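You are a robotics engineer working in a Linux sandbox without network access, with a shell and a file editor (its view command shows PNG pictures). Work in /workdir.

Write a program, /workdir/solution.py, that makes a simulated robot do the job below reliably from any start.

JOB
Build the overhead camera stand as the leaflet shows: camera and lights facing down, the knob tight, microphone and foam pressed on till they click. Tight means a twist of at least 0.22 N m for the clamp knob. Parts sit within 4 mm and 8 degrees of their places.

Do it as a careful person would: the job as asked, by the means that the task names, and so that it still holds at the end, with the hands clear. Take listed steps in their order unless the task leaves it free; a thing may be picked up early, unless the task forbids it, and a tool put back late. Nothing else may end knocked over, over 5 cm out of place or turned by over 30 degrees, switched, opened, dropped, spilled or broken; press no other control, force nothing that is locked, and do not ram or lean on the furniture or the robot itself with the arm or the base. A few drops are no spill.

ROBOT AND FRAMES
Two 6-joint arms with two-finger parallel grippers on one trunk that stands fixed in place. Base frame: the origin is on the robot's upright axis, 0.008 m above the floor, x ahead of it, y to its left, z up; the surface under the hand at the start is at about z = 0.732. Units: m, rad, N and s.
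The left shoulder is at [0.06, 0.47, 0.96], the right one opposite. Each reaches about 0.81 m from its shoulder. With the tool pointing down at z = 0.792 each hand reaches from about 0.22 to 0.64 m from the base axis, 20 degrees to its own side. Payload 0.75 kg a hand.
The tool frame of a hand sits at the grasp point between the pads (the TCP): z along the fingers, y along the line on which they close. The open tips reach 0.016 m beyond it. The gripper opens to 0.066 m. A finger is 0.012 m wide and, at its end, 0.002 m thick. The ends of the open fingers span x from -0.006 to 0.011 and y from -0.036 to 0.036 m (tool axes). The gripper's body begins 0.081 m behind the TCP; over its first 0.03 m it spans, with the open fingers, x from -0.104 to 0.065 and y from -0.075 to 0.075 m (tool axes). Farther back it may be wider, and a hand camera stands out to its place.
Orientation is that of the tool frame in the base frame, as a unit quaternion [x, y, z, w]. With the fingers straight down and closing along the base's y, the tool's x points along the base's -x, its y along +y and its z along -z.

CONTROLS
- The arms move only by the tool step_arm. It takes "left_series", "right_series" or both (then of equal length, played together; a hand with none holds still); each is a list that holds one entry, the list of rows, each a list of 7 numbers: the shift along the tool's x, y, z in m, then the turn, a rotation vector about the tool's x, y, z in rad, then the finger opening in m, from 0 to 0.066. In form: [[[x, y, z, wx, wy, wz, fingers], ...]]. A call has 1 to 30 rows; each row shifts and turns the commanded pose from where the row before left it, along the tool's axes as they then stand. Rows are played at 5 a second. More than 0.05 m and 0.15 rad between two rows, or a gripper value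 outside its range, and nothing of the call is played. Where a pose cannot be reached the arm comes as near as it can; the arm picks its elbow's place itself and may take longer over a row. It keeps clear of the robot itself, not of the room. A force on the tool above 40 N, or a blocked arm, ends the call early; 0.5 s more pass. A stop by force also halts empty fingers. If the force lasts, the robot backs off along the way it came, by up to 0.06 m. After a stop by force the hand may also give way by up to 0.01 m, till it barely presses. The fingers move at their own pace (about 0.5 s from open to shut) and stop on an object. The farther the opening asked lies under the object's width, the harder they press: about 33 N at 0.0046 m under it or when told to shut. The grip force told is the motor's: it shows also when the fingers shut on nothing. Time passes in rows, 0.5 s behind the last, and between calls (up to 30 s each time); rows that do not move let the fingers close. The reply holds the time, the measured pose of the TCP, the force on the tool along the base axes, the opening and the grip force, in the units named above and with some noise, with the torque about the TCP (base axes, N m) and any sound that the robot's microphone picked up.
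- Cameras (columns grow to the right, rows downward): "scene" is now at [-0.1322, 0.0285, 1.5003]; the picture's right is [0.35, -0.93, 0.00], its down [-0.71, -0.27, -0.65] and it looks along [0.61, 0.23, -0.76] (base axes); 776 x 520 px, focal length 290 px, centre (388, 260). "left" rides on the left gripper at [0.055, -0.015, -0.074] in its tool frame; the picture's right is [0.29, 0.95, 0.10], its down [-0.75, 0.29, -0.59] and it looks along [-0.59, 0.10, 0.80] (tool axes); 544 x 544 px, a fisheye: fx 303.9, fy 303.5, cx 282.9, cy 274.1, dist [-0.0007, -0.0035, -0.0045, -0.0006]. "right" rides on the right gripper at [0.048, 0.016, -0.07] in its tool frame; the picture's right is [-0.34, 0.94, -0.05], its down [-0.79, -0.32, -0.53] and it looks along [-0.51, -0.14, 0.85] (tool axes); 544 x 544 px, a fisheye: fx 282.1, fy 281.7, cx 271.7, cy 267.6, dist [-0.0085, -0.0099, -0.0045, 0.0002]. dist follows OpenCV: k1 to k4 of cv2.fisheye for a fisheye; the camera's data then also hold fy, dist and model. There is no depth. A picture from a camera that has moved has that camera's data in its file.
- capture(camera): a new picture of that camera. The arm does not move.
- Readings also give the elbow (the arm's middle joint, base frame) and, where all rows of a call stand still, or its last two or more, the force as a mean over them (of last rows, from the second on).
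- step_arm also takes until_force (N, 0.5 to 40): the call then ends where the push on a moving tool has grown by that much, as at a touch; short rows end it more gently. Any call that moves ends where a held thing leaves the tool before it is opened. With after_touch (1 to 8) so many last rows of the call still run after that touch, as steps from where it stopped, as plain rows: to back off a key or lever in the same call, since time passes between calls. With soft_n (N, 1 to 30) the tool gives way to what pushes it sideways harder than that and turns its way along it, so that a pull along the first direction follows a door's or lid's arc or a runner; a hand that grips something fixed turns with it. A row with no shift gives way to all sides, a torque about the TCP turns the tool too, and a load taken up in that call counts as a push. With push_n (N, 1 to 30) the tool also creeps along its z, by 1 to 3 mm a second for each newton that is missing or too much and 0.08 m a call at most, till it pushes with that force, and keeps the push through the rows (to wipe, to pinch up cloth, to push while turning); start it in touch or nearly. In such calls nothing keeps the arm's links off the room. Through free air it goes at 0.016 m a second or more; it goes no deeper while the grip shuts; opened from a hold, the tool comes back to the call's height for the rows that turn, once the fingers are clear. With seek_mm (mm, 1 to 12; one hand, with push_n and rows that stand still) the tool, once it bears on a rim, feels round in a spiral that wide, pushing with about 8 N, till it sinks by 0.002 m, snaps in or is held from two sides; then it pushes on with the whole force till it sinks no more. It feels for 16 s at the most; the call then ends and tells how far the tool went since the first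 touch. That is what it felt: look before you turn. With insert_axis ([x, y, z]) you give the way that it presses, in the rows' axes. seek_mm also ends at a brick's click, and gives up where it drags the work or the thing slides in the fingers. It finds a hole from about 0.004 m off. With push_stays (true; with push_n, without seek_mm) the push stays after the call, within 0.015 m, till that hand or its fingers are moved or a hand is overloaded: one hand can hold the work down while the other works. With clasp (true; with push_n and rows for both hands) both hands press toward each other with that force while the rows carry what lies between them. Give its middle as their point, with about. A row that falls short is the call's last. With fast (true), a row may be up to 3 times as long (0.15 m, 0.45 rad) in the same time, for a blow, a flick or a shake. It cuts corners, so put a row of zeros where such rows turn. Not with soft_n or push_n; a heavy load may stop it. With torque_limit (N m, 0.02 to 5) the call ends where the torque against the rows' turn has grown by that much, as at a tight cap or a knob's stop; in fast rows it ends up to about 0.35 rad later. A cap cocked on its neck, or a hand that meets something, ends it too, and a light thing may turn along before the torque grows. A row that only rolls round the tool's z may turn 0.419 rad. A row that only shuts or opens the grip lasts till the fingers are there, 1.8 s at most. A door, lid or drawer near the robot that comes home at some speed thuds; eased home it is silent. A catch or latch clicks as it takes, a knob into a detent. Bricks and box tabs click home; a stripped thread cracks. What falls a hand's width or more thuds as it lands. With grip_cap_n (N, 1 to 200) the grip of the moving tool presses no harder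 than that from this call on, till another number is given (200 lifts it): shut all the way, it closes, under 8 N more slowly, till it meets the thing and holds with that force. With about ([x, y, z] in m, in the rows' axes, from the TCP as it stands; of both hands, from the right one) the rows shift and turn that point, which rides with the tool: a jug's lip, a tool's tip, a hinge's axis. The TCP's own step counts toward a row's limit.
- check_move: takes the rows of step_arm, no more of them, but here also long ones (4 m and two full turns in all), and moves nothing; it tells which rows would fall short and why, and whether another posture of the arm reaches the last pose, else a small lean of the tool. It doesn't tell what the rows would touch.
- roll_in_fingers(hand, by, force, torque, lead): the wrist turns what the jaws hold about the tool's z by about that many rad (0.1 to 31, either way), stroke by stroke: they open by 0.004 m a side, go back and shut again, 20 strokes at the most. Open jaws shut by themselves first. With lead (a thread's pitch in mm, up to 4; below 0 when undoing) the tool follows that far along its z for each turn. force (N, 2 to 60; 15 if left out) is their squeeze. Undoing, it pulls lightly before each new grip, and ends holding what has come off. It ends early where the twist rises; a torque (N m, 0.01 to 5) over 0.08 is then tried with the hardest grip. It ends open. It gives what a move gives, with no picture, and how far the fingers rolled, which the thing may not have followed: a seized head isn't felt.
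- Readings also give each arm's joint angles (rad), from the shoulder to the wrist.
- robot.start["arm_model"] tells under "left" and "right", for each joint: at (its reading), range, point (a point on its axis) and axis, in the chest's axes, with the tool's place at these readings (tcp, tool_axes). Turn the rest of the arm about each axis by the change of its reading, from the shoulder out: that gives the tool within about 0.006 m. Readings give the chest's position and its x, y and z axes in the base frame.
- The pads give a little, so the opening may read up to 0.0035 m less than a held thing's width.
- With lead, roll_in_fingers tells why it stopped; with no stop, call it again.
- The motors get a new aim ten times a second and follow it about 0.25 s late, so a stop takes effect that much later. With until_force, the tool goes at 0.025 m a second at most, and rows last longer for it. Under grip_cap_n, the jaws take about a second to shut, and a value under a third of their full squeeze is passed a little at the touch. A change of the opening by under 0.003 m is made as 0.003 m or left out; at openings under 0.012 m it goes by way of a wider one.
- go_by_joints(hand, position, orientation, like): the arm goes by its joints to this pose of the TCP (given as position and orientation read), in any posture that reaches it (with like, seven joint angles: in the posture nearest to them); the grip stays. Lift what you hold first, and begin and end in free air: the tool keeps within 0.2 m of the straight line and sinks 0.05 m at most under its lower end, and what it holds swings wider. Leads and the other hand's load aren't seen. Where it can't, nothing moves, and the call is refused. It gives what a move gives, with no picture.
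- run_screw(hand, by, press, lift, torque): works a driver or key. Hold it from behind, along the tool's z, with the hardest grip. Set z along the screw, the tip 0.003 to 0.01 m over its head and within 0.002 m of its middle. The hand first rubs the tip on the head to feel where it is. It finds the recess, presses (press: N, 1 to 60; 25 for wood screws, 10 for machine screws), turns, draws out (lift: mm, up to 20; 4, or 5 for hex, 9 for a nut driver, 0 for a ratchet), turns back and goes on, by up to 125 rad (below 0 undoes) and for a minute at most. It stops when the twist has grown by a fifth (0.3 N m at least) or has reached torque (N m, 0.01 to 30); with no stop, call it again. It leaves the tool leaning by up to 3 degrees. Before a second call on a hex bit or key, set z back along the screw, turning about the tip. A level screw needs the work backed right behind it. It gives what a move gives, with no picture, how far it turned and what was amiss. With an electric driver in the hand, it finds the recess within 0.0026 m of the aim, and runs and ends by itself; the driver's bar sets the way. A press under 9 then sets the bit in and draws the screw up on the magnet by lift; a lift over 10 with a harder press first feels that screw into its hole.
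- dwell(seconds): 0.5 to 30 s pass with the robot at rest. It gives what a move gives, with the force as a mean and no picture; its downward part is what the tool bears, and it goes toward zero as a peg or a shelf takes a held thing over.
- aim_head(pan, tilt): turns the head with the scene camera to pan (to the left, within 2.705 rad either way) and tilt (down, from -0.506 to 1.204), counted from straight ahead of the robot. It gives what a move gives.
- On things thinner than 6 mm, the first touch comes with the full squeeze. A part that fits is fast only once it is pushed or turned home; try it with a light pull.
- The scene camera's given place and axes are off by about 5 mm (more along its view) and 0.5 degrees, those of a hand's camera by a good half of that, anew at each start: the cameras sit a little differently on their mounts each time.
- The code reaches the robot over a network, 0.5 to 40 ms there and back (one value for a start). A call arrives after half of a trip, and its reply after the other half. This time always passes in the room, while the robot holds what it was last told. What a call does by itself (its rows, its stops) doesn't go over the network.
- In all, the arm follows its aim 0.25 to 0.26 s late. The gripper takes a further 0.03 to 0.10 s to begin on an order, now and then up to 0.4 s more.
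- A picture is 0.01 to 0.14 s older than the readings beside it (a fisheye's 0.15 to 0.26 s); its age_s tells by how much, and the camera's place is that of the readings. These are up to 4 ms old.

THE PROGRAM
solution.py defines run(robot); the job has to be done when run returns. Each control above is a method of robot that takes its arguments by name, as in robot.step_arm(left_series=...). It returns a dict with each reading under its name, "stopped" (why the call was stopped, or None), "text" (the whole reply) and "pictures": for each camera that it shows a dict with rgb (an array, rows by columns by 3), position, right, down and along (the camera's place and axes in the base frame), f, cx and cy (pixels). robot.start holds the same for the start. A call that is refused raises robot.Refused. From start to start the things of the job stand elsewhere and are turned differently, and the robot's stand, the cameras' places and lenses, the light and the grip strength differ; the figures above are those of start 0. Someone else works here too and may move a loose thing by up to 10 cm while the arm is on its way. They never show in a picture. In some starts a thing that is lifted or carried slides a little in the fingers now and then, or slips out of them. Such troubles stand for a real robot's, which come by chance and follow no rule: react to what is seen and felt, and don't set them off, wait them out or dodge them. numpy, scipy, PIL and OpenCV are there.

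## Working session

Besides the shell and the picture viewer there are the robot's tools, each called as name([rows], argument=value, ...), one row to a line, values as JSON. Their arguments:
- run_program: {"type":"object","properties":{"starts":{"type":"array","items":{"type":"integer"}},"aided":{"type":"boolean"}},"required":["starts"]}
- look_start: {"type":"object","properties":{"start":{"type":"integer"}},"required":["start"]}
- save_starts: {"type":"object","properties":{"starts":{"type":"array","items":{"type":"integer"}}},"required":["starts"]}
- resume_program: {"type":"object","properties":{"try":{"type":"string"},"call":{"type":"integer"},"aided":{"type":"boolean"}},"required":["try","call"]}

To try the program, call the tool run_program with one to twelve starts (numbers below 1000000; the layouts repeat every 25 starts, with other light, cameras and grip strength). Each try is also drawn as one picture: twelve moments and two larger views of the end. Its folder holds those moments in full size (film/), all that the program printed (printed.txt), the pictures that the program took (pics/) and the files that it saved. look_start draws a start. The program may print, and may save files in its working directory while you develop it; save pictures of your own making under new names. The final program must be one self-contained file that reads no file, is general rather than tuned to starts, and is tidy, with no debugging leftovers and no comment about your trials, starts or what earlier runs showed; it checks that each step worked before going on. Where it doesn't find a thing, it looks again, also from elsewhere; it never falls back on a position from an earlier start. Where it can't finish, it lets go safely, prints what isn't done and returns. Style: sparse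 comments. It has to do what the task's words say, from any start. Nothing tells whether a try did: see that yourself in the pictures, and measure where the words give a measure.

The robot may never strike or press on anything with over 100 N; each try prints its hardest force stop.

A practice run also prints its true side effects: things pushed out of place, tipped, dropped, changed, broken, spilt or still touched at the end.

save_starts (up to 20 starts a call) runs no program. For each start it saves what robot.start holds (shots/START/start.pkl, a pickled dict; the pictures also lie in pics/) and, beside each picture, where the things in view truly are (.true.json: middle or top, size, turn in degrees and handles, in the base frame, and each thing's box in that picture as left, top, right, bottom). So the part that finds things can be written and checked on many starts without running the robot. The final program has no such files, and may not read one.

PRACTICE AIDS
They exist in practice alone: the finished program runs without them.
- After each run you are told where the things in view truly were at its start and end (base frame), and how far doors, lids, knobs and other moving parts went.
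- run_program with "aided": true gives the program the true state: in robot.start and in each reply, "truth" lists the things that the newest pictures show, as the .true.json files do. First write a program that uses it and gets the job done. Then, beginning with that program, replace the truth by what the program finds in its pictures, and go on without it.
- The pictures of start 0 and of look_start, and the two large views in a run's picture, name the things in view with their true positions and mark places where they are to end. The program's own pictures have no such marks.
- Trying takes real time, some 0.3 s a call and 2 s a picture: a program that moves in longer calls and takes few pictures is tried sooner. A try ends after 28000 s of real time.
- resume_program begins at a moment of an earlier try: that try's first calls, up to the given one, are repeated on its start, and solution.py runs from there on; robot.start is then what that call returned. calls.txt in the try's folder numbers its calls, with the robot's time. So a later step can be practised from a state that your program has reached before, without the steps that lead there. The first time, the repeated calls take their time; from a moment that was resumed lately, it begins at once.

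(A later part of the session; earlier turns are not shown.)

```bash
cd /workdir && ls -la . src dev && wc -l src/* dev/*.py && cat src/a_geom.py src/b_shape.py src/c_parts.py
```

```text
.:
total 108
drwxr-xr-x 10 agent agent  4096 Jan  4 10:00 .
drwxr-xr-x 22 root  root   4096 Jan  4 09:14 ..
drwxr-xr-x  2 agent agent  4096 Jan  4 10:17 __pycache__
drwxr-xr-x  2 agent agent  4096 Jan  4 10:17 dev
-rwxr-xr-x  1 agent agent   109 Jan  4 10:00 mk.sh
drwxr-xr-x  2 agent agent  4096 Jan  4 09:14 pics
drwxr-xr-x 21 agent agent  4096 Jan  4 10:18 runs
drwxr-xr-x 27 agent agent  4096 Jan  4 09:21 shots
-rw-r--r--  1 agent agent 64696 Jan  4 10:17 solution.py
drwxr-xr-x  2 agent agent  4096 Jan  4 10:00 src
drwxr-xr-x  3 agent agent  4096 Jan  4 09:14 start0
drwxr-xr-x  2 agent agent  4096 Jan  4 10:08 tmp

dev:
total 116
drwxr-xr-x  2 agent agent 4096 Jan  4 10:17 .
drwxr-xr-x 10 agent agent 4096 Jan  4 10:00 ..
-rw-r--r--  1 agent agent  940 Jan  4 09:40 an1.py
-rw-r--r--  1 agent agent 1066 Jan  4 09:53 an10.py
-rw-r--r--  1 agent agent  554 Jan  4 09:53 an11.py
-rw-r--r--  1 agent agent 1479 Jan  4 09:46 an2.py
-rw-r--r--  1 agent agent  852 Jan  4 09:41 an3.py
-rw-r--r--  1 agent agent 1341 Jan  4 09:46 an4.py
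-rw-r--r--  1 agent agent 2033 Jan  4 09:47 an5.py
-rw-r--r--  1 agent agent  679 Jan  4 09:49 an6.py
-rw-r--r--  1 agent agent 1519 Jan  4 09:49 an7.py
-rw-r--r--  1 agent agent 1037 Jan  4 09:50 an8.py
-rw-r--r--  1 agent agent 2036 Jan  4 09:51 an9.py
-rw-r--r--  1 agent agent 1855 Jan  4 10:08 dbg.py
-rw-r--r--  1 agent agent 1969 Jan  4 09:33 e1.py
-rw-r--r--  1 agent agent 1863 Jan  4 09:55 e2.py
-rw-r--r--  1 agent agent 7377 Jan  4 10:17 e3.py
-rw-r--r--  1 agent agent 1074 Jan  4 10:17 e4.py
-rw-r--r--  1 agent agent 1885 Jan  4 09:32 fit0.py
-rw-r--r--  1 agent agent 6979 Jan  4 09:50 models.py
-rw-r--r--  1 agent agent  462 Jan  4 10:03 mont.py
-rw-r--r--  1 agent agent 1392 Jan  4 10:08 replay.py
-rw-r--r--  1 agent agent 1621 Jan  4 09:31 u.py
-rw-r--r--  1 agent agent 5136 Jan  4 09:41 v0.py
-rw-r--r--  1 agent agent 4226 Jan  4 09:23 x0.py

src:
total 72
drwxr-xr-x  2 agent agent 4096 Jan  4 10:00 .
drwxr-xr-x 10 agent agent 4096 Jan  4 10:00 ..
-rw-r--r--  1 agent agent 2811 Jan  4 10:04 a_geom.py
-rw-r--r--  1 agent agent 6596 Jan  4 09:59 b_shape.py
-rw-r--r--  1 agent agent 7965 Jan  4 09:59 c_parts.py
-rw-r--r--  1 agent agent 6663 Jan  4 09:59 d_view.py
-rw-r--r--  1 agent agent 9422 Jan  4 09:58 e_arm.py
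-rw-r--r--  1 agent agent 8047 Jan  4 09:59 f_world.py
-rw-r--r--  1 agent agent 6751 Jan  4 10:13 g_space.py
-rw-r--r--  1 agent agent 6135 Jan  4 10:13 h_plan.py
   114 src/a_geom.py
   140 src/b_shape.py
   191 src/c_parts.py
   126 src/d_view.py
   185 src/e_arm.py
   179 src/f_world.py
   126 src/g_space.py
   127 src/h_plan.py
    20 dev/an1.py
    20 dev/an10.py
    12 dev/an11.py
    26 dev/an2.py
    15 dev/an3.py
    22 dev/an4.py
    28 dev/an5.py
    14 dev/an6.py
    22 dev/an7.py
    11 dev/an8.py
    29 dev/an9.py
    36 dev/dbg.py
    38 dev/e1.py
    24 dev/e2.py
   106 dev/e3.py
    17 dev/e4.py
    31 dev/fit0.py
   104 dev/models.py
     8 dev/mont.py
    27 dev/replay.py
    28 dev/u.py
    96 dev/v0.py
    88 dev/x0.py
  2010 total
"""Builds the overhead camera stand.

The parts are found by colour and located by fitting their edges in the hand cameras' pictures. One Kalman
filter holds their poses together with the arms' joint offsets, the camera mounts and the kit's size.
Each part is then picked (and regripped if need be), sighted over its seat, lowered by feel and checked.
"""
import heapq
import itertools

import cv2
import numpy as np
from scipy.spatial import ConvexHull
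from scipy.spatial.transform import Rotation

MM = 0.001
DEG = np.pi / 180
X, Y, Z = np.eye(3)
norm = np.linalg.norm


class Trouble(Exception):
    """A step did not work."""


# ---------------------------------------------------------------- geometry

def unit(v):
    v = np.asarray(v, float)
    return v / np.maximum(norm(v, axis=-1, keepdims=True), 1e-12)


def rot(vector):
    return cv2.Rodrigues(np.asarray(vector, float))[0]


def rotvec(R):
    return Rotation.from_matrix(R).as_rotvec()


def pose(R=np.eye(3), p=np.zeros(3)):
    T = np.zeros(np.broadcast_shapes(np.shape(R)[:-2], np.shape(p)[:-1]) + (4, 4))
    T[..., :3, :3], T[..., :3, 3], T[..., 3, 3] = R, p, 1
    return T


def turn(axis, angles):
    """Poses turned about a coordinate axis (0, 1 or 2)."""
    i, j = (axis + 1) % 3, (axis + 2) % 3
    T = np.tile(np.eye(4), np.shape(angles) + (1, 1))
    T[..., i, i] = T[..., j, j] = np.cos(angles)
    T[..., j, i] = np.sin(angles)
    T[..., i, j] = -T[..., j, i]
    return T


def spins(count):
    return turn(2, np.arange(count) * 2 * np.pi / count)


def inv(T):
    R = np.swapaxes(T[..., :3, :3], -1, -2)
    return pose(R, -(R @ T[..., :3, 3:])[..., 0])


def apply(T, points):
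    shift = T[..., None, :3, 3] if np.ndim(points) > 1 else T[..., :3, 3]
    return np.asarray(points) @ np.swapaxes(T[..., :3, :3], -1, -2) + shift


def moved(T, shift):
    return pose(T[..., :3, :3], T[..., :3, 3] + shift)


def turned(T, R, pivot):
    return pose(R, pivot - R @ pivot) @ T


def step(d):
    """The pose of a shift and a rotation vector."""
    return pose(rot(d[3:]), d[:3])


def gap(A, B):
    """The step from A to B in the axes of A."""
    D = inv(A) @ B
    return np.r_[D[:3, 3], rotvec(D[:3, :3])]


def skew(v):
    return np.array([[0, -v[2], v[1]], [v[2], 0, -v[0]], [-v[1], v[0], 0]])


def adjoint(T):
    A = np.zeros((6, 6))
    A[:3, :3] = A[3:, 3:] = T[:3, :3]
    A[:3, 3:] = skew(T[:3, 3]) @ T[:3, :3]
    return A


def swing(a, b):
    """The shortest rotation from direction a to direction b."""
    return rot(unit(np.cross(a, b)) * angle(a, b))


def angle(a, b):
    return np.arctan2(norm(np.cross(a, b), axis=-1), np.sum(np.multiply(a, b), -1))


def heading(v):
    return np.arctan2(v[..., 1], v[..., 0])


def wrap(a, period=2 * np.pi):
    return (a + period / 2) % period - period / 2


# ---------------------------------------------------------------- shapes

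class Shape:
    """A part as convex solids, sampled edges and coloured spots. Built in mm, kept in m."""

    def __init__(self, scale, pitch=2.0):
        self.k, self.pitch = scale * MM, pitch
        self.edges = np.zeros((0, 14))      # point, tangent, two face normals, drawn (1) or sunk (-1), number
        self.spots = np.zeros((0, 7))       # point, normal, colour
        self.solids, self.corners, self.cones = [], [], []

    def _edge(self, points, tangents, n1, n2, line=False):
        rows = np.zeros((len(points), 14))
        rows[:, :3], rows[:, 3:6], rows[:, 6:9], rows[:, 9:12] = points * self.k, tangents, n1, n2
        rows[:, 12:] = line, len(self.edges)
        self.edges = np.vstack([self.edges, rows])

    def segment(self, a, b, n1=Z, n2=Z, line=False):
        a, b = np.array(a, float), np.array(b, float)
        length = norm(b - a)
        n = int(np.ceil(2 * (length / self.pitch) ** 0.7))
        end = min(0.3, 1.5 / length)
        self._edge(a + np.linspace(end, 1 - end, n)[:, None] * (b - a), unit(b - a), n1, n2, line)

    def circle(self, x, y, r, z, face=1, wall=0):
        n = int(np.ceil(4 * (np.pi * r / self.pitch) ** 0.7)) + 4
        a = np.arange(n) * 2 * np.pi / n
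        out = np.c_[np.cos(a), np.sin(a), 0 * a]
        self._edge([x, y, z] + r * out, np.cross(Z, out), face * Z, wall * out if wall else face * Z)

    def outline(self, x0, x1, y0, y1, z, face=1, sunk=False):
        ring = [(x0, y0, z), (x1, y0, z), (x1, y1, z), (x0, y1, z)]
        for a, b in zip(ring, np.roll(ring, -1, 0)):
            self.segment(a, b, face * Z, face * Z, -sunk)

    def solid(self, corners):
        corners = np.array(corners, float) * self.k
        self.corners.append(corners)
        self.solids.append(np.unique(ConvexHull(corners).equations.round(7), axis=0))

    def prism(self, ring, z0, z1, foot=True):
        ring = np.c_[ring, np.zeros(len(ring))]
        after = np.roll(ring, -1, 0)
        walls = unit(np.cross(after - ring, Z))
        for a, b, wall, before in zip(ring, after, walls, np.roll(walls, 1, 0)):
            self.segment(a + z1 * Z, b + z1 * Z, Z, wall)
            if foot:
                self.segment(a + z0 * Z, b + z0 * Z, -Z, wall)
            self.segment(a + z0 * Z, a + z1 * Z, before, wall)
        self.solid(np.vstack([ring + z0 * Z, ring + z1 * Z]))

    def box(self, x0, x1, y0, y1, z0, z1, foot=True):
        (x0, x1), (y0, y1) = sorted((x0, x1)), sorted((y0, y1))
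        self.prism([(x0, y0), (x1, y0), (x1, y1), (x0, y1)], z0, z1, foot)

    def tray(self, x, y, half_x, half_y, z0, z1, wall=2.8):
        for k in (-1, 1):
            self.box(x + k * half_x, x + k * (half_x - wall), y - half_y, y + half_y, z0, z1, foot=False)
            for j in (-1, 1):
                self.box(x + k * (half_x - wall), x + k * 0.46 * half_x, y + j * half_y, y + j * (half_y - wall),
                         z0, z1, foot=False)

    def round(self, r, z0, z1, x=0, y=0, top=None, rims=(-1, 1)):
        top = top or r
        for face in rims:
            self.circle(x, y, *((top, z1) if face > 0 else (r, z0)), face, 1)
        self.cones.append(np.array([x, y, r, top, z0, z1]) * self.k)
        self.solid([(x + s * np.cos(a), y + s * np.sin(a), z)
                    for a in np.arange(12) * np.pi / 6 for s, z in ((r, z0), (top, z1))])

    def paint(self, colour, points, normals=Z):
        rows = np.zeros((len(points), 7))
        rows[:, :3], rows[:, 3:6], rows[:, 6] = np.array(points) * self.k, normals, COLOURS.index(colour)
        self.spots = np.vstack([self.spots, rows])

    def paint_ring(self, colour, r, z, face=1, x=0, y=0, n=10):
        a = (np.arange(n) + 0.5) * 2 * np.pi / n
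        out = np.c_[np.cos(a), np.sin(a), 0 * a]
        self.paint(colour, [x, y, z] + r * out, face * Z if face else out)

    def finish(self, prune=True):
        """Drops the edges that lie inside the part or on a joint between its solids."""
        e, keep = self.edges, np.ones(len(self.edges), bool)
        n1, n2 = e[:, 6:9], e[:, 9:12]
        for probe in (0.6 * n1 - 0.2 * n2, 0.6 * n2 - 0.2 * n1):
            keep &= depth_in(self.solids, e[:, :3] + probe * MM) < 0
        self.edges = e[keep | (e[:, 12] < 0) | (not prune)]
        self.points = np.vstack(self.corners)
        self.middle = (self.points.min(0) + self.points.max(0)) / 2
        self.radius = norm(self.points - self.middle, axis=1).max()
        return self

    def seen_from(self, eye):
        """The edge samples that show from a point given in the part's frame."""
        e = self.edges
        ray = unit(eye - e[:, :3])
        f1, f2 = (ray * e[:, 6:9]).sum(1), (ray * e[:, 9:12]).sum(1)
        rows = [e[np.maximum(f1, f2) > 0.12]]
        for i, (x, y, r0, r1, z0, z1) in enumerate(self.cones):
            d = norm(eye[:2] - [x, y])
            r = r0 + (r1 - r0) * (eye[2] - z0) / (z1 - z0)
            if d < 1.15 * abs(r) or d < 0.3 * abs(eye[2] - z0):
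                continue
            u = np.linspace(0.15, 0.85, max(2, int((z1 - z0) / self.k / self.pitch)))[:, None]
            for side in (-1, 1):
                out = rot(Z * (heading(eye - [x, y, 0]) + side * np.arccos(r / d)))[:, 0]
                a, b = [x, y, z0] + r0 * out, [x, y, z1] + r1 * out
                rest = np.r_[unit(b - a), out, out, 0, -2 * i - 1 - (side > 0)]
                rows.append(np.c_[a + u * (b - a), np.tile(rest, (len(u), 1))])
        e = np.vstack(rows)
        lifted = e[:, :3] + 1.5 * MM * e[:, 6:9] * (e[:, 12:13] < 0)
        return e[~hidden(self.solids, eye, lifted, -0.25 * MM)]


def stack(solids):
    return np.vstack(solids), np.cumsum([0] + [len(s) for s in solids[:-1]])


def placed(solids, T):
    back = inv(T)
    return [s @ back for s in solids]


def depth_in(solids, points):
    """How deep each point lies in the nearest solid; negative outside."""
    planes, starts = stack(solids)
    return -np.maximum.reduceat(points @ planes[:, :3].T + planes[:, 3], starts, 1).min(1)


def hidden(solids, eye, points, margin):
    if not solids or not len(points):
        return np.zeros(len(points), bool)
    planes, starts = stack(solids)
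    slope = ((points - eye) @ planes[:, :3].T).astype(np.float32) + 1e-12
    t = (margin - planes[:, :3] @ eye - planes[:, 3]).astype(np.float32) / slope
    enter = np.maximum.reduceat(np.where(slope < 0, t, 0), starts, 1)
    leave = np.minimum.reduceat(np.where(slope > 0, t, 1), starts, 1)
    return (np.maximum(enter, 0) < np.minimum(leave, 1)).any(1)


# ---------------------------------------------------------------- the kit
# Sizes in mm. Each part's z is up as built, its y points to the stand's rear and its origin is at its foot.

COLOURS = ("dark", "grey", "white", "red", "orange", "brass", "yellow", "green", "blue")


def draw_base(m):
    m.box(-99.7, 99.7, -151.7, 27.7, 2.8, 12)
    m.box(-18.6, 18.6, -18.6, 18.6, 12, 67.3)
    m.outline(-10.1, 10.1, -10.1, 10.1, 66.1, sunk=True)
    for x in range(-80, 81, 20):
        m.segment((x, -144, 12), (x, -20, 12), line=True)
    for y in range(-132, -31, 20):
        m.segment((-92, y, 12), (92, y, 12), line=True)
    m.tray(62, 0, 28.5, 19.5, 12, 17.6)
    m.paint("dark", [(x, y, 12) for x in (-90, -50, 50, 90) for y in (-142, -82, -42, 23)])


def draw_post(m):
    m.box(-10, 10, -10, 10, 0, 150.3)
    m.box(-6, 6, -6, 6, 150.3, 207, foot=False)
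    m.round(3.75, 207, 222.7, rims=(1,))
    for side in spins(4)[:, :3, 0]:
        m.paint("grey", [(10 if z < 150 else 6) * side + z * Z for z in range(8, 205, 16)], side)


def draw_hub(m, height, colour):
    m.box(-13.95, 13.95, -13.95, 13.95, 0.3, height - 0.3)
    for z, face in ((0.3, -1), (height - 0.3, 1)):
        m.outline(-6.15, 6.15, -6.15, 6.15, z, face)
        m.paint_ring(colour, 11, z, face, n=8)
    for side in spins(4)[:, :3, 0]:
        m.paint(colour, [14 * side + k * np.cross(side, Z) + height / 2 * Z for k in (-8, 8)], side)


def draw_yoke(m):
    draw_hub(m, 22, "red")
    m.box(-92, 92, -28, -13.95, 0.3, 7.4)
    for k in (-1, 1):
        m.box(68 * k, 92 * k, -53, -28, 0.3, 7.4)
        m.box(58 * k, 102 * k, -97, -53, 0.3, 7.4)
        for z, face in ((0.3, -1), (7.4, 1)):
            m.circle(80 * k, -75, 15.45, z, face)
            m.paint("red", [(x * k, y, z) for x, y in ((25, -21), (55, -21), (80, -21), (80, -45), (64, -91),
                                                      (96, -91), (64, -59), (96, -59))], face * Z)


def draw_boom(m):
    draw_hub(m, 22, "blue")
    m.box(-12, 12, 13.95, 69.7, 0.3, 7.6)
    m.box(-12, 12, -76.2, -13.95, 0.3, 7.6)
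    m.box(-32.8, 32.8, -123.8, -76.2, 0.3, 7)
    m.round(3.6, 7.6, 31.3, y=56, rims=(1,))
    m.round(3.2, 7.6, 17, y=-48, rims=(1,))
    m.tray(0, -100, 32.8, 23.8, 7, 13.6)
    for z, face in ((0.3, -1), (7.6, 1)):
        m.circle(12.2, -100, 12.45, min(z, 7), face)
        m.paint("blue", [(x, y, z) for x in (-8, 8) for y in (64, 30, -30, -65)]
                + [(-22, -88, z), (-22, -112, z), (-8, -100, z), (24, -116, z), (24, -84, z)], face * Z)


def draw_spacer(m):
    draw_hub(m, 14, "dark")


def draw_ring(m, radius, height, bore, colour):
    m.round(radius, 0, height)
    m.paint_ring(colour, radius, height / 2, 0)
    for z, face in ((0, -1), (height, 1)):
        m.circle(0, 0, bore, z, face)
        m.paint_ring(colour, 0.7 * radius, z, face)


def draw_washer(m):
    draw_ring(m, 12, 3, 4.3, "grey")


def draw_weight(m):
    draw_ring(m, 19, 18, 4.5, "brass")


def draw_knob(m):
    m.prism(17 * spins(6)[:, :2, 0], 8, 20)
    m.round(9, 0, 8, rims=(-1,))
    m.circle(0, 0, 4.15, 20)
    m.paint_ring("dark", 10, 20)
    m.paint_ring("dark", 12, 8, -1)
    m.paint_ring("dark", 14.8, 14, 0, n=6)


def draw_puck(m):
    m.round(20, 9.6, 27.3)
    m.round(14.8, 0.3, 9.6, rims=(-1,))
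    m.circle(0, 0, 5.1, 28)
    m.paint_ring("dark", 13, 27.3)
    m.paint_ring("dark", 20, 18, 0)
    m.paint_ring("yellow", 2, 28, n=4)


def draw_battery(m):
    m.box(-25, 25, -16, 16, 0.5, 17.6)
    m.outline(-10.3, 10.3, -4.75, 4.75, 17.8)
    m.paint("white", [(x, 0, 17.8) for x in (-6, 0, 6)])
    for k in (-1, 1):
        m.paint("green", [(x, y, 9 + 8.6 * k) for x in (-18, 0, 18) for y in (-11, 11)], k * Z)
        m.paint("green", [(x, 16 * k, 9) for x in (-18, 0, 18)], k * Y)
        m.paint("green", [(25 * k, y, 9) for y in (-9, 9)], k * X)


def draw_camera(m):
    m.box(-28.7, 28.7, -19.9, 19.9, 8.2, 30.5)
    m.round(11.7, 0, 8.2, x=12.2, rims=(-1,))
    m.outline(-25.4, 15.6, -16.2, 16.2, 31)
    m.circle(22, 9.1, 3.1, 31)
    m.paint("dark", [(x, y, 31) for x in (-21, -5, 10) for y in (-10, 10)])
    m.paint("white", [(22, y, 30.5) for y in (-14, -8, -2)])
    m.paint_ring("red", 0.5, 31, x=22, y=9.1, n=2)
    for k in (-1, 1):
        m.paint("white", [(x, 20 * k, 20) for x in (-18, 0, 18)], k * Y)
        m.paint("white", [(29 * k, y, 20) for y in (-10, 10)], k * X)
        m.paint("white", [(x, 10 * k, 8.2) for x in (-22, -10)], -Z)


def draw_microphone(m):
    m.round(9, 0, 26)
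    m.round(5.9, 26, 37, rims=(-1,))
    m.round(5.9, 37, 39, top=4, rims=(1,))
    m.circle(0, 0, 3.6, 0, -1)
    for colour, radius, z in (("grey", 9, 6), ("grey", 9, 19), ("dark", 5.9, 30), ("dark", 5.9, 35)):
        m.paint_ring(colour, radius, z, 0)
    m.paint_ring("dark", 2, 39, n=3)


def draw_foam(m):
    m.round(12, 0, 19)
    m.round(12, 19, 25, top=8.9, rims=(1,))
    m.circle(0, 0, 6.2, 0, -1)
    for radius, z, face in ((12, 5, 0), (12, 15, 0), (5, 25, 1), (9, 0, -1)):
        m.paint_ring("orange", radius, z, face)


def finger_shape(opening):
    m = Shape(1, 1.5)
    for k in (-1, 1):
        a, b, c, d, e, f, g, h, *root = (np.array([x, k * (y + opening / MM / 2), z]) for x, y, z in (
            (-1.5, -0.1, 16), (8.6, -0.1, 16), (-17.6, 4.3, -30), (17.2, 4.8, -30), (8.6, 1.45, 16), (17.2, 22.7, -30),
            (-1.5, 1.45, 16), (-17.6, 22.7, -30), (-24, 2, -54), (-24, 24, -54), (22, 2, -42), (22, 25, -42),
            (30, 0, -53), (30, 24, -53), (24, 0, -80), (24, 24, -80)))
        flank = unit(np.cross(Y, b - d))
        m.segment(a, c, -k * Y, -X)
        m.segment(b, d, -k * Y, flank)
        m.segment(e, f, flank, k * unit(np.cross(e - f, X)))
        m.segment(a, b, -k * Y, Z)
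        m.solid([a, b, c, d, e, f, g, h])
        m.solid([c, d, f, h] + root[:4])
        m.solid(root)
    return m.finish(prune=False)


class Kind:
    """What a part looks like, where it goes and how it may be held.

    seat: the part that carries it and its place there; rise: how far above that it first meets its seat;
    sides: turns about z that leave it the same (0: round); flips: it fits either way up;
    grips: middle, closing axis and width of each pinch, with how far the fingertips reach past the middle.
    """

    def __init__(self, draw, seat, rise, sides, grips, flips=False, pitch=1.5):
        self.draw, self.seat, self.rise, self.sides, self.grips, self.pitch = draw, seat, rise, sides, grips, pitch
        self.twins = spins(sides or 24)
        if flips:
            self.twins = np.concatenate([self.twins, self.twins @ turn(0, np.pi)])


KIT = {
    "base": Kind(draw_base, None, 0, 1, [((0, 0, 52), axis, 37.2, 12) for axis in (X, Y)], pitch=3),
    "post": Kind(draw_post, ("base", (0, 0, 12)), 56, 4, [((0, 0, z), Y, 20, 6) for z in (100, 125)], pitch=2.5),
    "yoke": Kind(draw_yoke, ("post", (0, 0, 150)), 73, 1, [((0, 0, 12), X, 28, 7), ((0, 0, 16), Y, 28, 4)], pitch=3),
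    "spacer": Kind(draw_spacer, ("post", (0, 0, 172)), 51, 4, [((0, 0, 7), Y, 28, 2)], flips=True),
    "boom": Kind(draw_boom, ("post", (0, 0, 186)), 37, 1, [((0, -2, 12), X, 28, 7), ((0, 0, 16), Y, 28, 4)], pitch=2.5),
    "washer": Kind(draw_washer, ("post", (0, 0, 208)), 15, 0, [((0, 0, 1.5), Y, 24, 2.5)], flips=True),
    "knob": Kind(draw_knob, ("post", (0, 0, 211)), 12, 6, [((0, 0, 14), Y, 29.4, 5)]),
    "battery": Kind(draw_battery, ("base", (62, 0, 12)), 6, 2, [((0, 0, 11), Y, 32, 2), ((0, 0, 12), X, 50, 2)]),
    "puck": Kind(draw_puck, ("yoke", (80, -75, -1.5)), 9.5, 0, [((0, 0, 19), Y, 40, 4)]),
    "weight": Kind(draw_weight, ("boom", (0, 56, 8)), 24, 0, [((0, 0, 9), Y, 38, 3)], flips=True),
    "camera": Kind(draw_camera, ("boom", (0, -100, 0)), 8, 1, [((0, 0, 22), Y, 40, 4), ((0, 0, 23), X, 58, 4)]),
    "microphone": Kind(draw_microphone, ("boom", (0, -48, 8)), 10, 0, [((0, 0, 16), Y, 18, 5)]),
    "foam": Kind(draw_foam, ("microphone", (0, 0, 26)), 13, 0, [((0, 0, 12), Y, 24, 5)]),
}
```

```bash
cd /workdir && cat src/d_view.py src/e_arm.py
```

```text
# ---------------------------------------------------------------- pictures

def camera_pose(picture):
    axes = np.stack([picture["right"], picture["down"], picture["along"]], 1)
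    return pose(Rotation.from_matrix(axes).as_matrix(), picture["position"])


class Match:
    """A shape's pose in a camera's frame, with the share of its edges that were found there."""

    def __init__(self, M, score=0.0, count=0, information=None):
        self.M, self.score, self.count, self.information = M, score, count, information


class View:
    def __init__(self, picture, arm=None):
        self.arm, self.rgb, self.lens = arm, picture["rgb"], picture.get("dist")
        self.focal = np.array([picture["f"], picture.get("fy", picture["f"])])
        self.centre = np.array([picture["cx"], picture["cy"]])
        self.rated = camera_pose(picture)
        self.q = arm.q.copy() if arm else None
        self.image = cv2.GaussianBlur(self.rgb.astype(np.float32), (0, 0), 0.7)
        self.fingers = placed(finger_shape(arm.width).solids, inv(arm.mount)) if arm else []
        self.blockers = self.fingers
        self.grain = None

    @property
    def pose(self):
        return self.arm.frames(self.q)[-1] @ self.arm.mount if self.arm else self.rated

    def project(self, P):
        if self.lens is None:
            return P[..., :2] / np.maximum(P[..., 2:], 1e-3) * self.focal + self.centre
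        r = np.hypot(P[..., 0], P[..., 1])
        t = np.arctan2(r, P[..., 2])
        bent = t * np.polyval([*self.lens[::-1], 1], t * t)
        return P[..., :2] * (bent / np.maximum(r, 1e-9))[..., None] * self.focal + self.centre

    def ray(self, uv):
        d = (uv - self.centre) / self.focal
        r = np.maximum(norm(d, axis=-1, keepdims=True), 1e-9)
        t = np.arctan(r) if self.lens is None else r / np.polyval([*self.lens[::-1], 1], r * r)
        return np.concatenate([d / r * np.sin(t), np.cos(t)], -1) @ self.pose[:3, :3].T

    def inside(self, uv):
        within = (uv > 4).all(-1) & (uv < np.array(self.rgb.shape[1::-1]) - 5).all(-1)
        return within if self.lens is None else within & (norm((uv - self.centre) / self.focal, axis=-1) < 0.95)

    def sample(self, uv, image=None, mode=cv2.INTER_CUBIC):
        uv = uv.astype(np.float32)
        return cv2.remap(self.image if image is None else image, uv[..., 0], uv[..., 1], mode,
                         borderMode=cv2.BORDER_REPLICATE)

    def shows(self, P):
        return self.inside(self.project(P)) & (P[:, 2] > 0.01) & ~hidden(self.blockers, np.zeros(3), P, 0.7 * MM)

    def edges(self, shape, M):
        """The visible edge samples, their places in the picture and their normals there."""
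        e = shape.seen_from(inv(M)[:3, 3])
        e = e[self.shows(apply(M, e[:, :3]))]
        uv = self.project(apply(M, e[:, :3]))
        return e, uv, unit(self.project(apply(M, e[:, :3] + 1e-4 * e[:, 3:6])) - uv)[:, ::-1] * [1, -1]

    def crossings(self, e, uv, normal, reach):
        """The three clearest edges across each sample: their offsets in pixels and their weights."""
        offsets = np.arange(-reach - 3, reach + 4)
        along = normal[:, None, ::-1] * [-1, 1]
        profile = sum(self.sample(uv[:, None] + offsets[:, None] * normal[:, None] + k * along)
                      for k in (-1.5, 0, 1.5)) / 3
        light = np.maximum(profile.mean(2), 0)
        ridge = 1.3 * np.maximum(2 * light[:, 2:-2] - light[:, :-4] - light[:, 4:], 0)
        change = np.where(e[:, 12:13] > 0, ridge, norm(profile[:, 3:-1] - profile[:, 1:-3], axis=2))
        a, b, c = change[:, :-2], change[:, 1:-1], change[:, 2:]
        place = offsets[3:-3] + np.clip((a - c) / np.minimum(2 * (a - 2 * b + c), -1e-6), -0.5, 0.5)
        contrast = (b / (5 + 0.06 * light[:, 3:-3])) ** 2
        weight = ((b > a) & (b >= c)) * contrast / (1 + contrast) * np.sqrt(b / (b.max(1, keepdims=True) + 1e-6))
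        best = np.argsort(-weight, 1)[:, :3]
        return np.take_along_axis(place, best, 1), np.take_along_axis(weight, best, 1)

    def slopes(self, M, points, normal):
        P = apply(M, points)
        uv = self.project(P)
        g = np.stack([((self.project(P + 1e-5 * axis) - uv) * normal).sum(1) for axis in M[:3, :3].T], 1) / 1e-5
        return uv, np.c_[g, np.cross(points, g)]

    def fit(self, shape, M, expected, doubt, reaches):
        """Pulls the shape's edges onto the picture's, against a prior pose with covariance doubt."""
        prior = np.linalg.inv(doubt)
        for reach in reaches:
            e, start, normal = self.edges(shape, M)
            if len(e) < 6:
                return Match(M)
            offsets, weights = self.crossings(e, start, normal, reach)
            for spread in reach * np.array([0.6, 0.45, 0.3, 0.3]):
                uv, J = self.slopes(M, e[:, :3], normal)
                misses = offsets - ((uv - start) * normal).sum(1)[:, None]
                trust = weights * np.exp(-0.5 * (misses / spread) ** 2)
                pick = np.arange(len(e)), trust.argmax(1)
                W = trust[pick] / (1.5 * spread) ** 2
                H = J.T @ (J * W[:, None])
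                M = M @ step(np.linalg.solve(H + prior, J.T @ (W * misses[pick]) + prior @ gap(M, expected)))
        return Match(M, trust[pick].mean(), len(e), H * 60 / (60 + len(e)))

    def directions(self):
        """The picture's edges as doubled-angle vectors of length 0 to 1."""
        if self.grain is None:
            image = cv2.GaussianBlur(self.image, (0, 0), 0.6)
            scale = 24 + 0.32 * image.mean(2, keepdims=True)
            gx, gy = cv2.Sobel(image, -1, 1, 0) / scale, cv2.Sobel(image, -1, 0, 1) / scale
            xx, yy, xy = (gx * gx).sum(2), (gy * gy).sum(2), (gx * gy).sum(2)
            self.grain = cv2.GaussianBlur(np.dstack([xx - yy, 2 * xy]) / (1 + xx + yy)[..., None], (0, 0), 1.2)
        return self.grain

    def slide(self, shape, M, reach):
        """Shifts the shape across the picture to where its edges agree best."""
        e, uv, n = (a[::max(1, len(a) // 150)] for a in self.edges(shape, M))
        if len(e) < 6:
            return Match(M)
        shifts = np.stack(np.meshgrid(*[np.arange(-reach, reach + 1, 2)] * 2), -1).reshape(-1, 2)
        found = self.sample(uv + shifts[:, None], self.directions(), cv2.INTER_NEAREST)
        scores = found.reshape(len(shifts), -1) @ np.c_[n[:, 0] ** 2 - n[:, 1] ** 2, 2 * n[:, 0] * n[:, 1]].ravel()
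        middle = apply(M, e[:, :3].mean(0))
        J = (self.project(middle + 1e-5 * np.eye(3)) - self.project(middle)).T / 1e-5
        return Match(moved(M, np.linalg.pinv(J) @ shifts[scores.argmax()]), scores.max() / len(e), len(e))


# ---------------------------------------------------------------- arms

AXES = (2, 1, 1, 2, 1, 2)
LINKS = np.array([(0, 0, 0), (0, 0, 0), (0.05955, 0, 0.3), (0, 0, 0.3), (0, 0, 0), (0, 0, 0), (0, 0, 0.1998)])
LOWEST = np.array([-3.04, -1.8, 0.42, -3.04, -1.8, -3.04])
HIGHEST = np.array([3.04, 1.2, 3.0, 3.04, 2.17, 3.04])
DOWN = pose(np.diag([-1.0, 1, -1]))
WIDEST = 0.066
JERKINESS = np.array([1.0, 1.3, 2.2, 0.9, 1.3, 1.2]) * 1e-3
STICKINESS = np.array([6.5, 11, 7.5, 3, 3.5, 5]) * 1e-3


def chain(root, q):
    """The frames of the six joints and of the tool."""
    frames = [root]
    for j, axis in enumerate(AXES):
        frames.append(frames[-1] @ moved(turn(axis, q[..., j]), LINKS[j]))
    return frames[1:] + [frames[-1] @ pose(p=LINKS[6])]


def solve_chain(T):
    """Joint angles for tool poses given from the shoulder: [..., wrist bent down or up, joint]."""
    upper, fore, kink = norm(LINKS[2]), norm(LINKS[3]), np.arctan2(LINKS[2, 0], LINKS[2, 2])
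    wrist = apply(T, -LINKS[6])
    cosine = ((wrist ** 2).sum(-1) - upper ** 2 - fore ** 2) / (2 * upper * fore)
    bend = np.arccos(np.clip(cosine, -1, 1))
    q0, q2 = heading(wrist), bend + kink
    q1 = (np.arctan2(norm(wrist[..., :2], axis=-1), wrist[..., 2]) - kink
          - np.arctan2(fore * np.sin(bend), upper + fore * np.cos(bend)))
    M = turn(1, -q1 - q2) @ turn(2, -q0) @ T
    q = np.stack([q0, q1, q2, heading(M[..., 2]), np.arccos(np.clip(M[..., 2, 2], -1, 1)),
                  np.arctan2(M[..., 2, 1], -M[..., 2, 0])], -1)
    return np.stack([q, wrap(q * [1, 1, 1, 1, -1, 1] + [0, 0, 0, np.pi, 0, np.pi])], -2)


def strain(q):
    """How awkward a posture is; infinite where the arm can't work in it."""
    room = np.minimum(q - LOWEST, HIGHEST - q).min(-1)
    cost = (np.maximum(0.9 - q[..., 2], 0) / 0.3) ** 2 + (np.maximum(0.55 - abs(q[..., 4]), 0) / 0.2) ** 2
    cost = cost + (np.maximum(0.2 - room, 0) / 0.12) ** 2 + (q[..., 3] / 2.2) ** 4
    return np.where((room > 0.04) & (abs(q[..., 4]) > 0.18), cost, np.inf)


class Arm:
    def __init__(self, robot, name, side):
        self.robot, self.name, self.side = robot, name, side
        self.shoulder = pose(p=[0.06, 0.47 * side, 0.96])
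        self.home = np.array([-0.1 * side, -0.45, 1.85, 0, 1.5, 0])
        self.read(robot.start)
        self.command, self.opening = self.q.copy(), WIDEST
        self.rated_mount = inv(self.rated(self.q)) @ camera_pose(robot.start["pictures"][name])
        self.offsets = np.zeros(6)
        self.root, self.slack, self.mount = self.shoulder.copy(), np.eye(4), self.rated_mount.copy()
        self.play = np.c_[np.array([0, 12, 10, 0, 4, 0]) * 1e-3, STICKINESS]    # each joint's sag and dead band
        self.play_doubt = np.tile(np.diag([4e-3, 1.5e-3]) ** 2, (6, 1, 1))
        self.held = None

    def read(self, reply):
        q = np.array(reply[self.name + "_joint angles"])[[0, 1, 3, 4, 5, 6]]
        self.q = q * [-self.side, 1, 1, -self.side, 1, -self.side]
        self.width, self.force = reply[self.name + "_width"], np.array(reply[self.name + "_wrist_force"])
        self.reply = reply

    def rated(self, q):
        return chain(self.shoulder, q)[-1]

    def frames(self, q):
        frames = chain(self.root, q + self.offsets)
        return frames[:-1] + [frames[-1] @ self.slack]

    @property
    def pose(self):
        return self.frames(self.q)[-1]

    def postures(self, T):
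        return solve_chain(inv(self.root) @ T @ inv(self.slack)) - self.offsets

    def joints(self, T, near):
        both = self.postures(T)
        both = near + wrap(both - near)
        return both[abs(both - near).sum(1).argmin()]

    def twists(self, point):
        """How each joint shifts a point of the hand and turns it, in the base's axes."""
        return np.array([np.r_[np.cross(F[:3, a], point - F[:3, 3]), F[:3, a]]
                         for F, a in zip(self.frames(self.q), AXES)]).T

    def line(self, q, T, pitch=0.01):
        """The joint angles along the straight way from posture q to pose T."""
        start = self.frames(q)[-1]
        d = gap(start, T)
        count = int(np.ceil(max(norm(d[:3]) / pitch, norm(d[3:]) / min(0.1, 8 * pitch), 1e-3)))
        path = [q]
        for k in range(count):
            path.append(self.joints(start @ step(d * (k + 1) / count), path[-1]))

    def send(self, commands, opening=None, **options):
        self.opening = self.opening if opening is None else float(np.clip(opening, 0, WIDEST))
        poses = self.rated(np.vstack([self.command, commands]))
        rows = [gap(A, B).tolist() + [self.opening] for A, B in zip(poses, poses[1:])]
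        for first in range(0, len(rows), 30):
            self.read(self.robot.step_arm(**{self.name + "_series": [rows[first:first + 30]]}, **options))
            self.command = commands[:first + 30][-1].copy()
            if self.reply["stopped"] or "out of reach" in self.reply["text"]:
                reason = self.reply["stopped"] or "out of reach"
                self.resync()
                raise Trouble(f"the {self.name} arm stopped: {reason}")

    def resync(self):
        """Gives the arm an aim that is known again, after a call that moved it on its own."""
        self.command = self.q - self.play[:, 0]
        T = self.rated(self.command)
        like = np.insert(self.command * [-self.side, 1, 1, -self.side, 1, -self.side], 2, 0)
        try:
            self.read(self.robot.go_by_joints(hand=self.name, position=T[:3, 3].tolist(), like=like.tolist(),
                                              orientation=Rotation.from_matrix(T[:3, :3]).as_quat().tolist()))
        except self.robot.Refused:
            self.play_doubt[:, 0, 0] += 0.01 ** 2

    def set_fingers(self, opening, force=200):
        self.send(np.array([self.command] * 2), opening, grip_cap_n=force)

    def travel(self, stops, speed=1.0):
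        """Moves briskly through joint postures."""
        stops = np.vstack([self.command, np.array(stops) - self.play[:, 0]])
        fine = np.vstack([np.linspace(a, b, 40, endpoint=False) for a, b in zip(stops, stops[1:])] + [stops[-1]])
        T = self.rated(fine)
        D = inv(T[:-1]) @ T[1:]
        effort = np.max([norm(D[:, :3, 3], axis=1) / 0.045, norm(rotvec(D[:, :3, :3]), axis=1) / 0.14,
                         abs(np.diff(fine, axis=0)).max(1) / 0.2], 0)
        along = np.r_[0, np.cumsum(effort / speed + 1e-9)]
        count = int(along[-1] + 3)
        pace = np.minimum(1, np.minimum(np.arange(count) / 2 + 0.5, np.arange(count)[::-1] / 3 + 1 / 6))
        marks = np.cumsum(pace) / pace.sum() * along[-1]
        self.play_doubt[:, 0, 0] = np.maximum(self.play_doubt[:, 0, 0], 3e-3 ** 2)
        self.send(np.array([np.interp(marks, along, joint) for joint in fine.T]).T)

    def follow(self, path, free=True):
        """Plays a slow joint path, leading each joint by its friction. In free air the friction is learned."""
        if (path[1:] < LOWEST - 0.01).any() or (path[1:] > HIGHEST + 0.01).any():
            raise Trouble(f"the {self.name} arm can't reach there")
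        before, ways = self.q, []
        for k in range(len(path) - 1):
            ahead = path[k + 1:] - path[k]
            first = ahead[(abs(ahead) > 7e-4).argmax(0), range(6)]
            ways.append(np.where(abs(first) > 7e-4, np.sign(first), ways[-1] if ways else 0))
        ways = np.array([0.8 * ways[0]] + ways)
        self.send(path - self.play[:, 0] + ways * self.play[:, 1])
        for j in np.flatnonzero(ways[-1] * free):
            way, stuck = ways[-1, j], abs(self.q[j] - before[j]) < 7e-4
            P, h = self.play_doubt[j], np.array([1, -way])
            P[0, 0] += (1.2e-3 if stuck else 0.7e-3) ** 2
            gain = P @ h / (h @ P @ h + JERKINESS[j] ** 2)
            self.play[j] += gain * np.clip(self.q[j] - path[-1, j] - stuck * way * 5e-4, -0.012, 0.012)
            P -= np.outer(gain, h @ P)

    def glide(self, T, speed=0.05, free=True):
        path = self.line(self.q, T, speed / 5)
        self.follow(np.vstack([path[:-1], 0.25 * path[-2] + 0.75 * path[-1], path[-1]]), free)

    def error(self, T, point):
        """The shift of a point of the hand and the turn that would bring the tool to T, in the base's axes."""
        now = self.pose
        return np.r_[apply(T, point) - apply(now, point), rotvec(T[:3, :3] @ now[:3, :3].T)]

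    def settle(self, T, point, across, up, twist, tries=8):
        """Nudges the fewest and finest joints that bring a point of the hand within the tolerances."""
        weight = 1 / np.array([across, across, up, twist, twist, twist])
        for _ in range(tries):
            error = self.error(T, point) * weight
            if max(norm(error[:2]), abs(error[2]), norm(error[3:])) < 1:
                return True
            J = self.twists(apply(self.pose, point)) * weight[:, None]
            choices = []
            for used in list(itertools.product((0, 1), repeat=6))[1:]:
                A = J * used
                dq = np.linalg.solve(A.T @ A + np.eye(6) / 0.05 ** 2, A.T @ error)
                dq = np.sign(dq) * np.maximum(abs(dq), 1e-3) * used
                choices.append((((error - J @ dq) ** 2).sum() + ((A * JERKINESS) ** 2).sum(), dq))
            dq = min(choices, key=lambda choice: choice[0])[1]
            self.follow(np.linspace(self.q, self.q + dq, 2 + int(abs(dq).max() / 0.015)))
        return False
```

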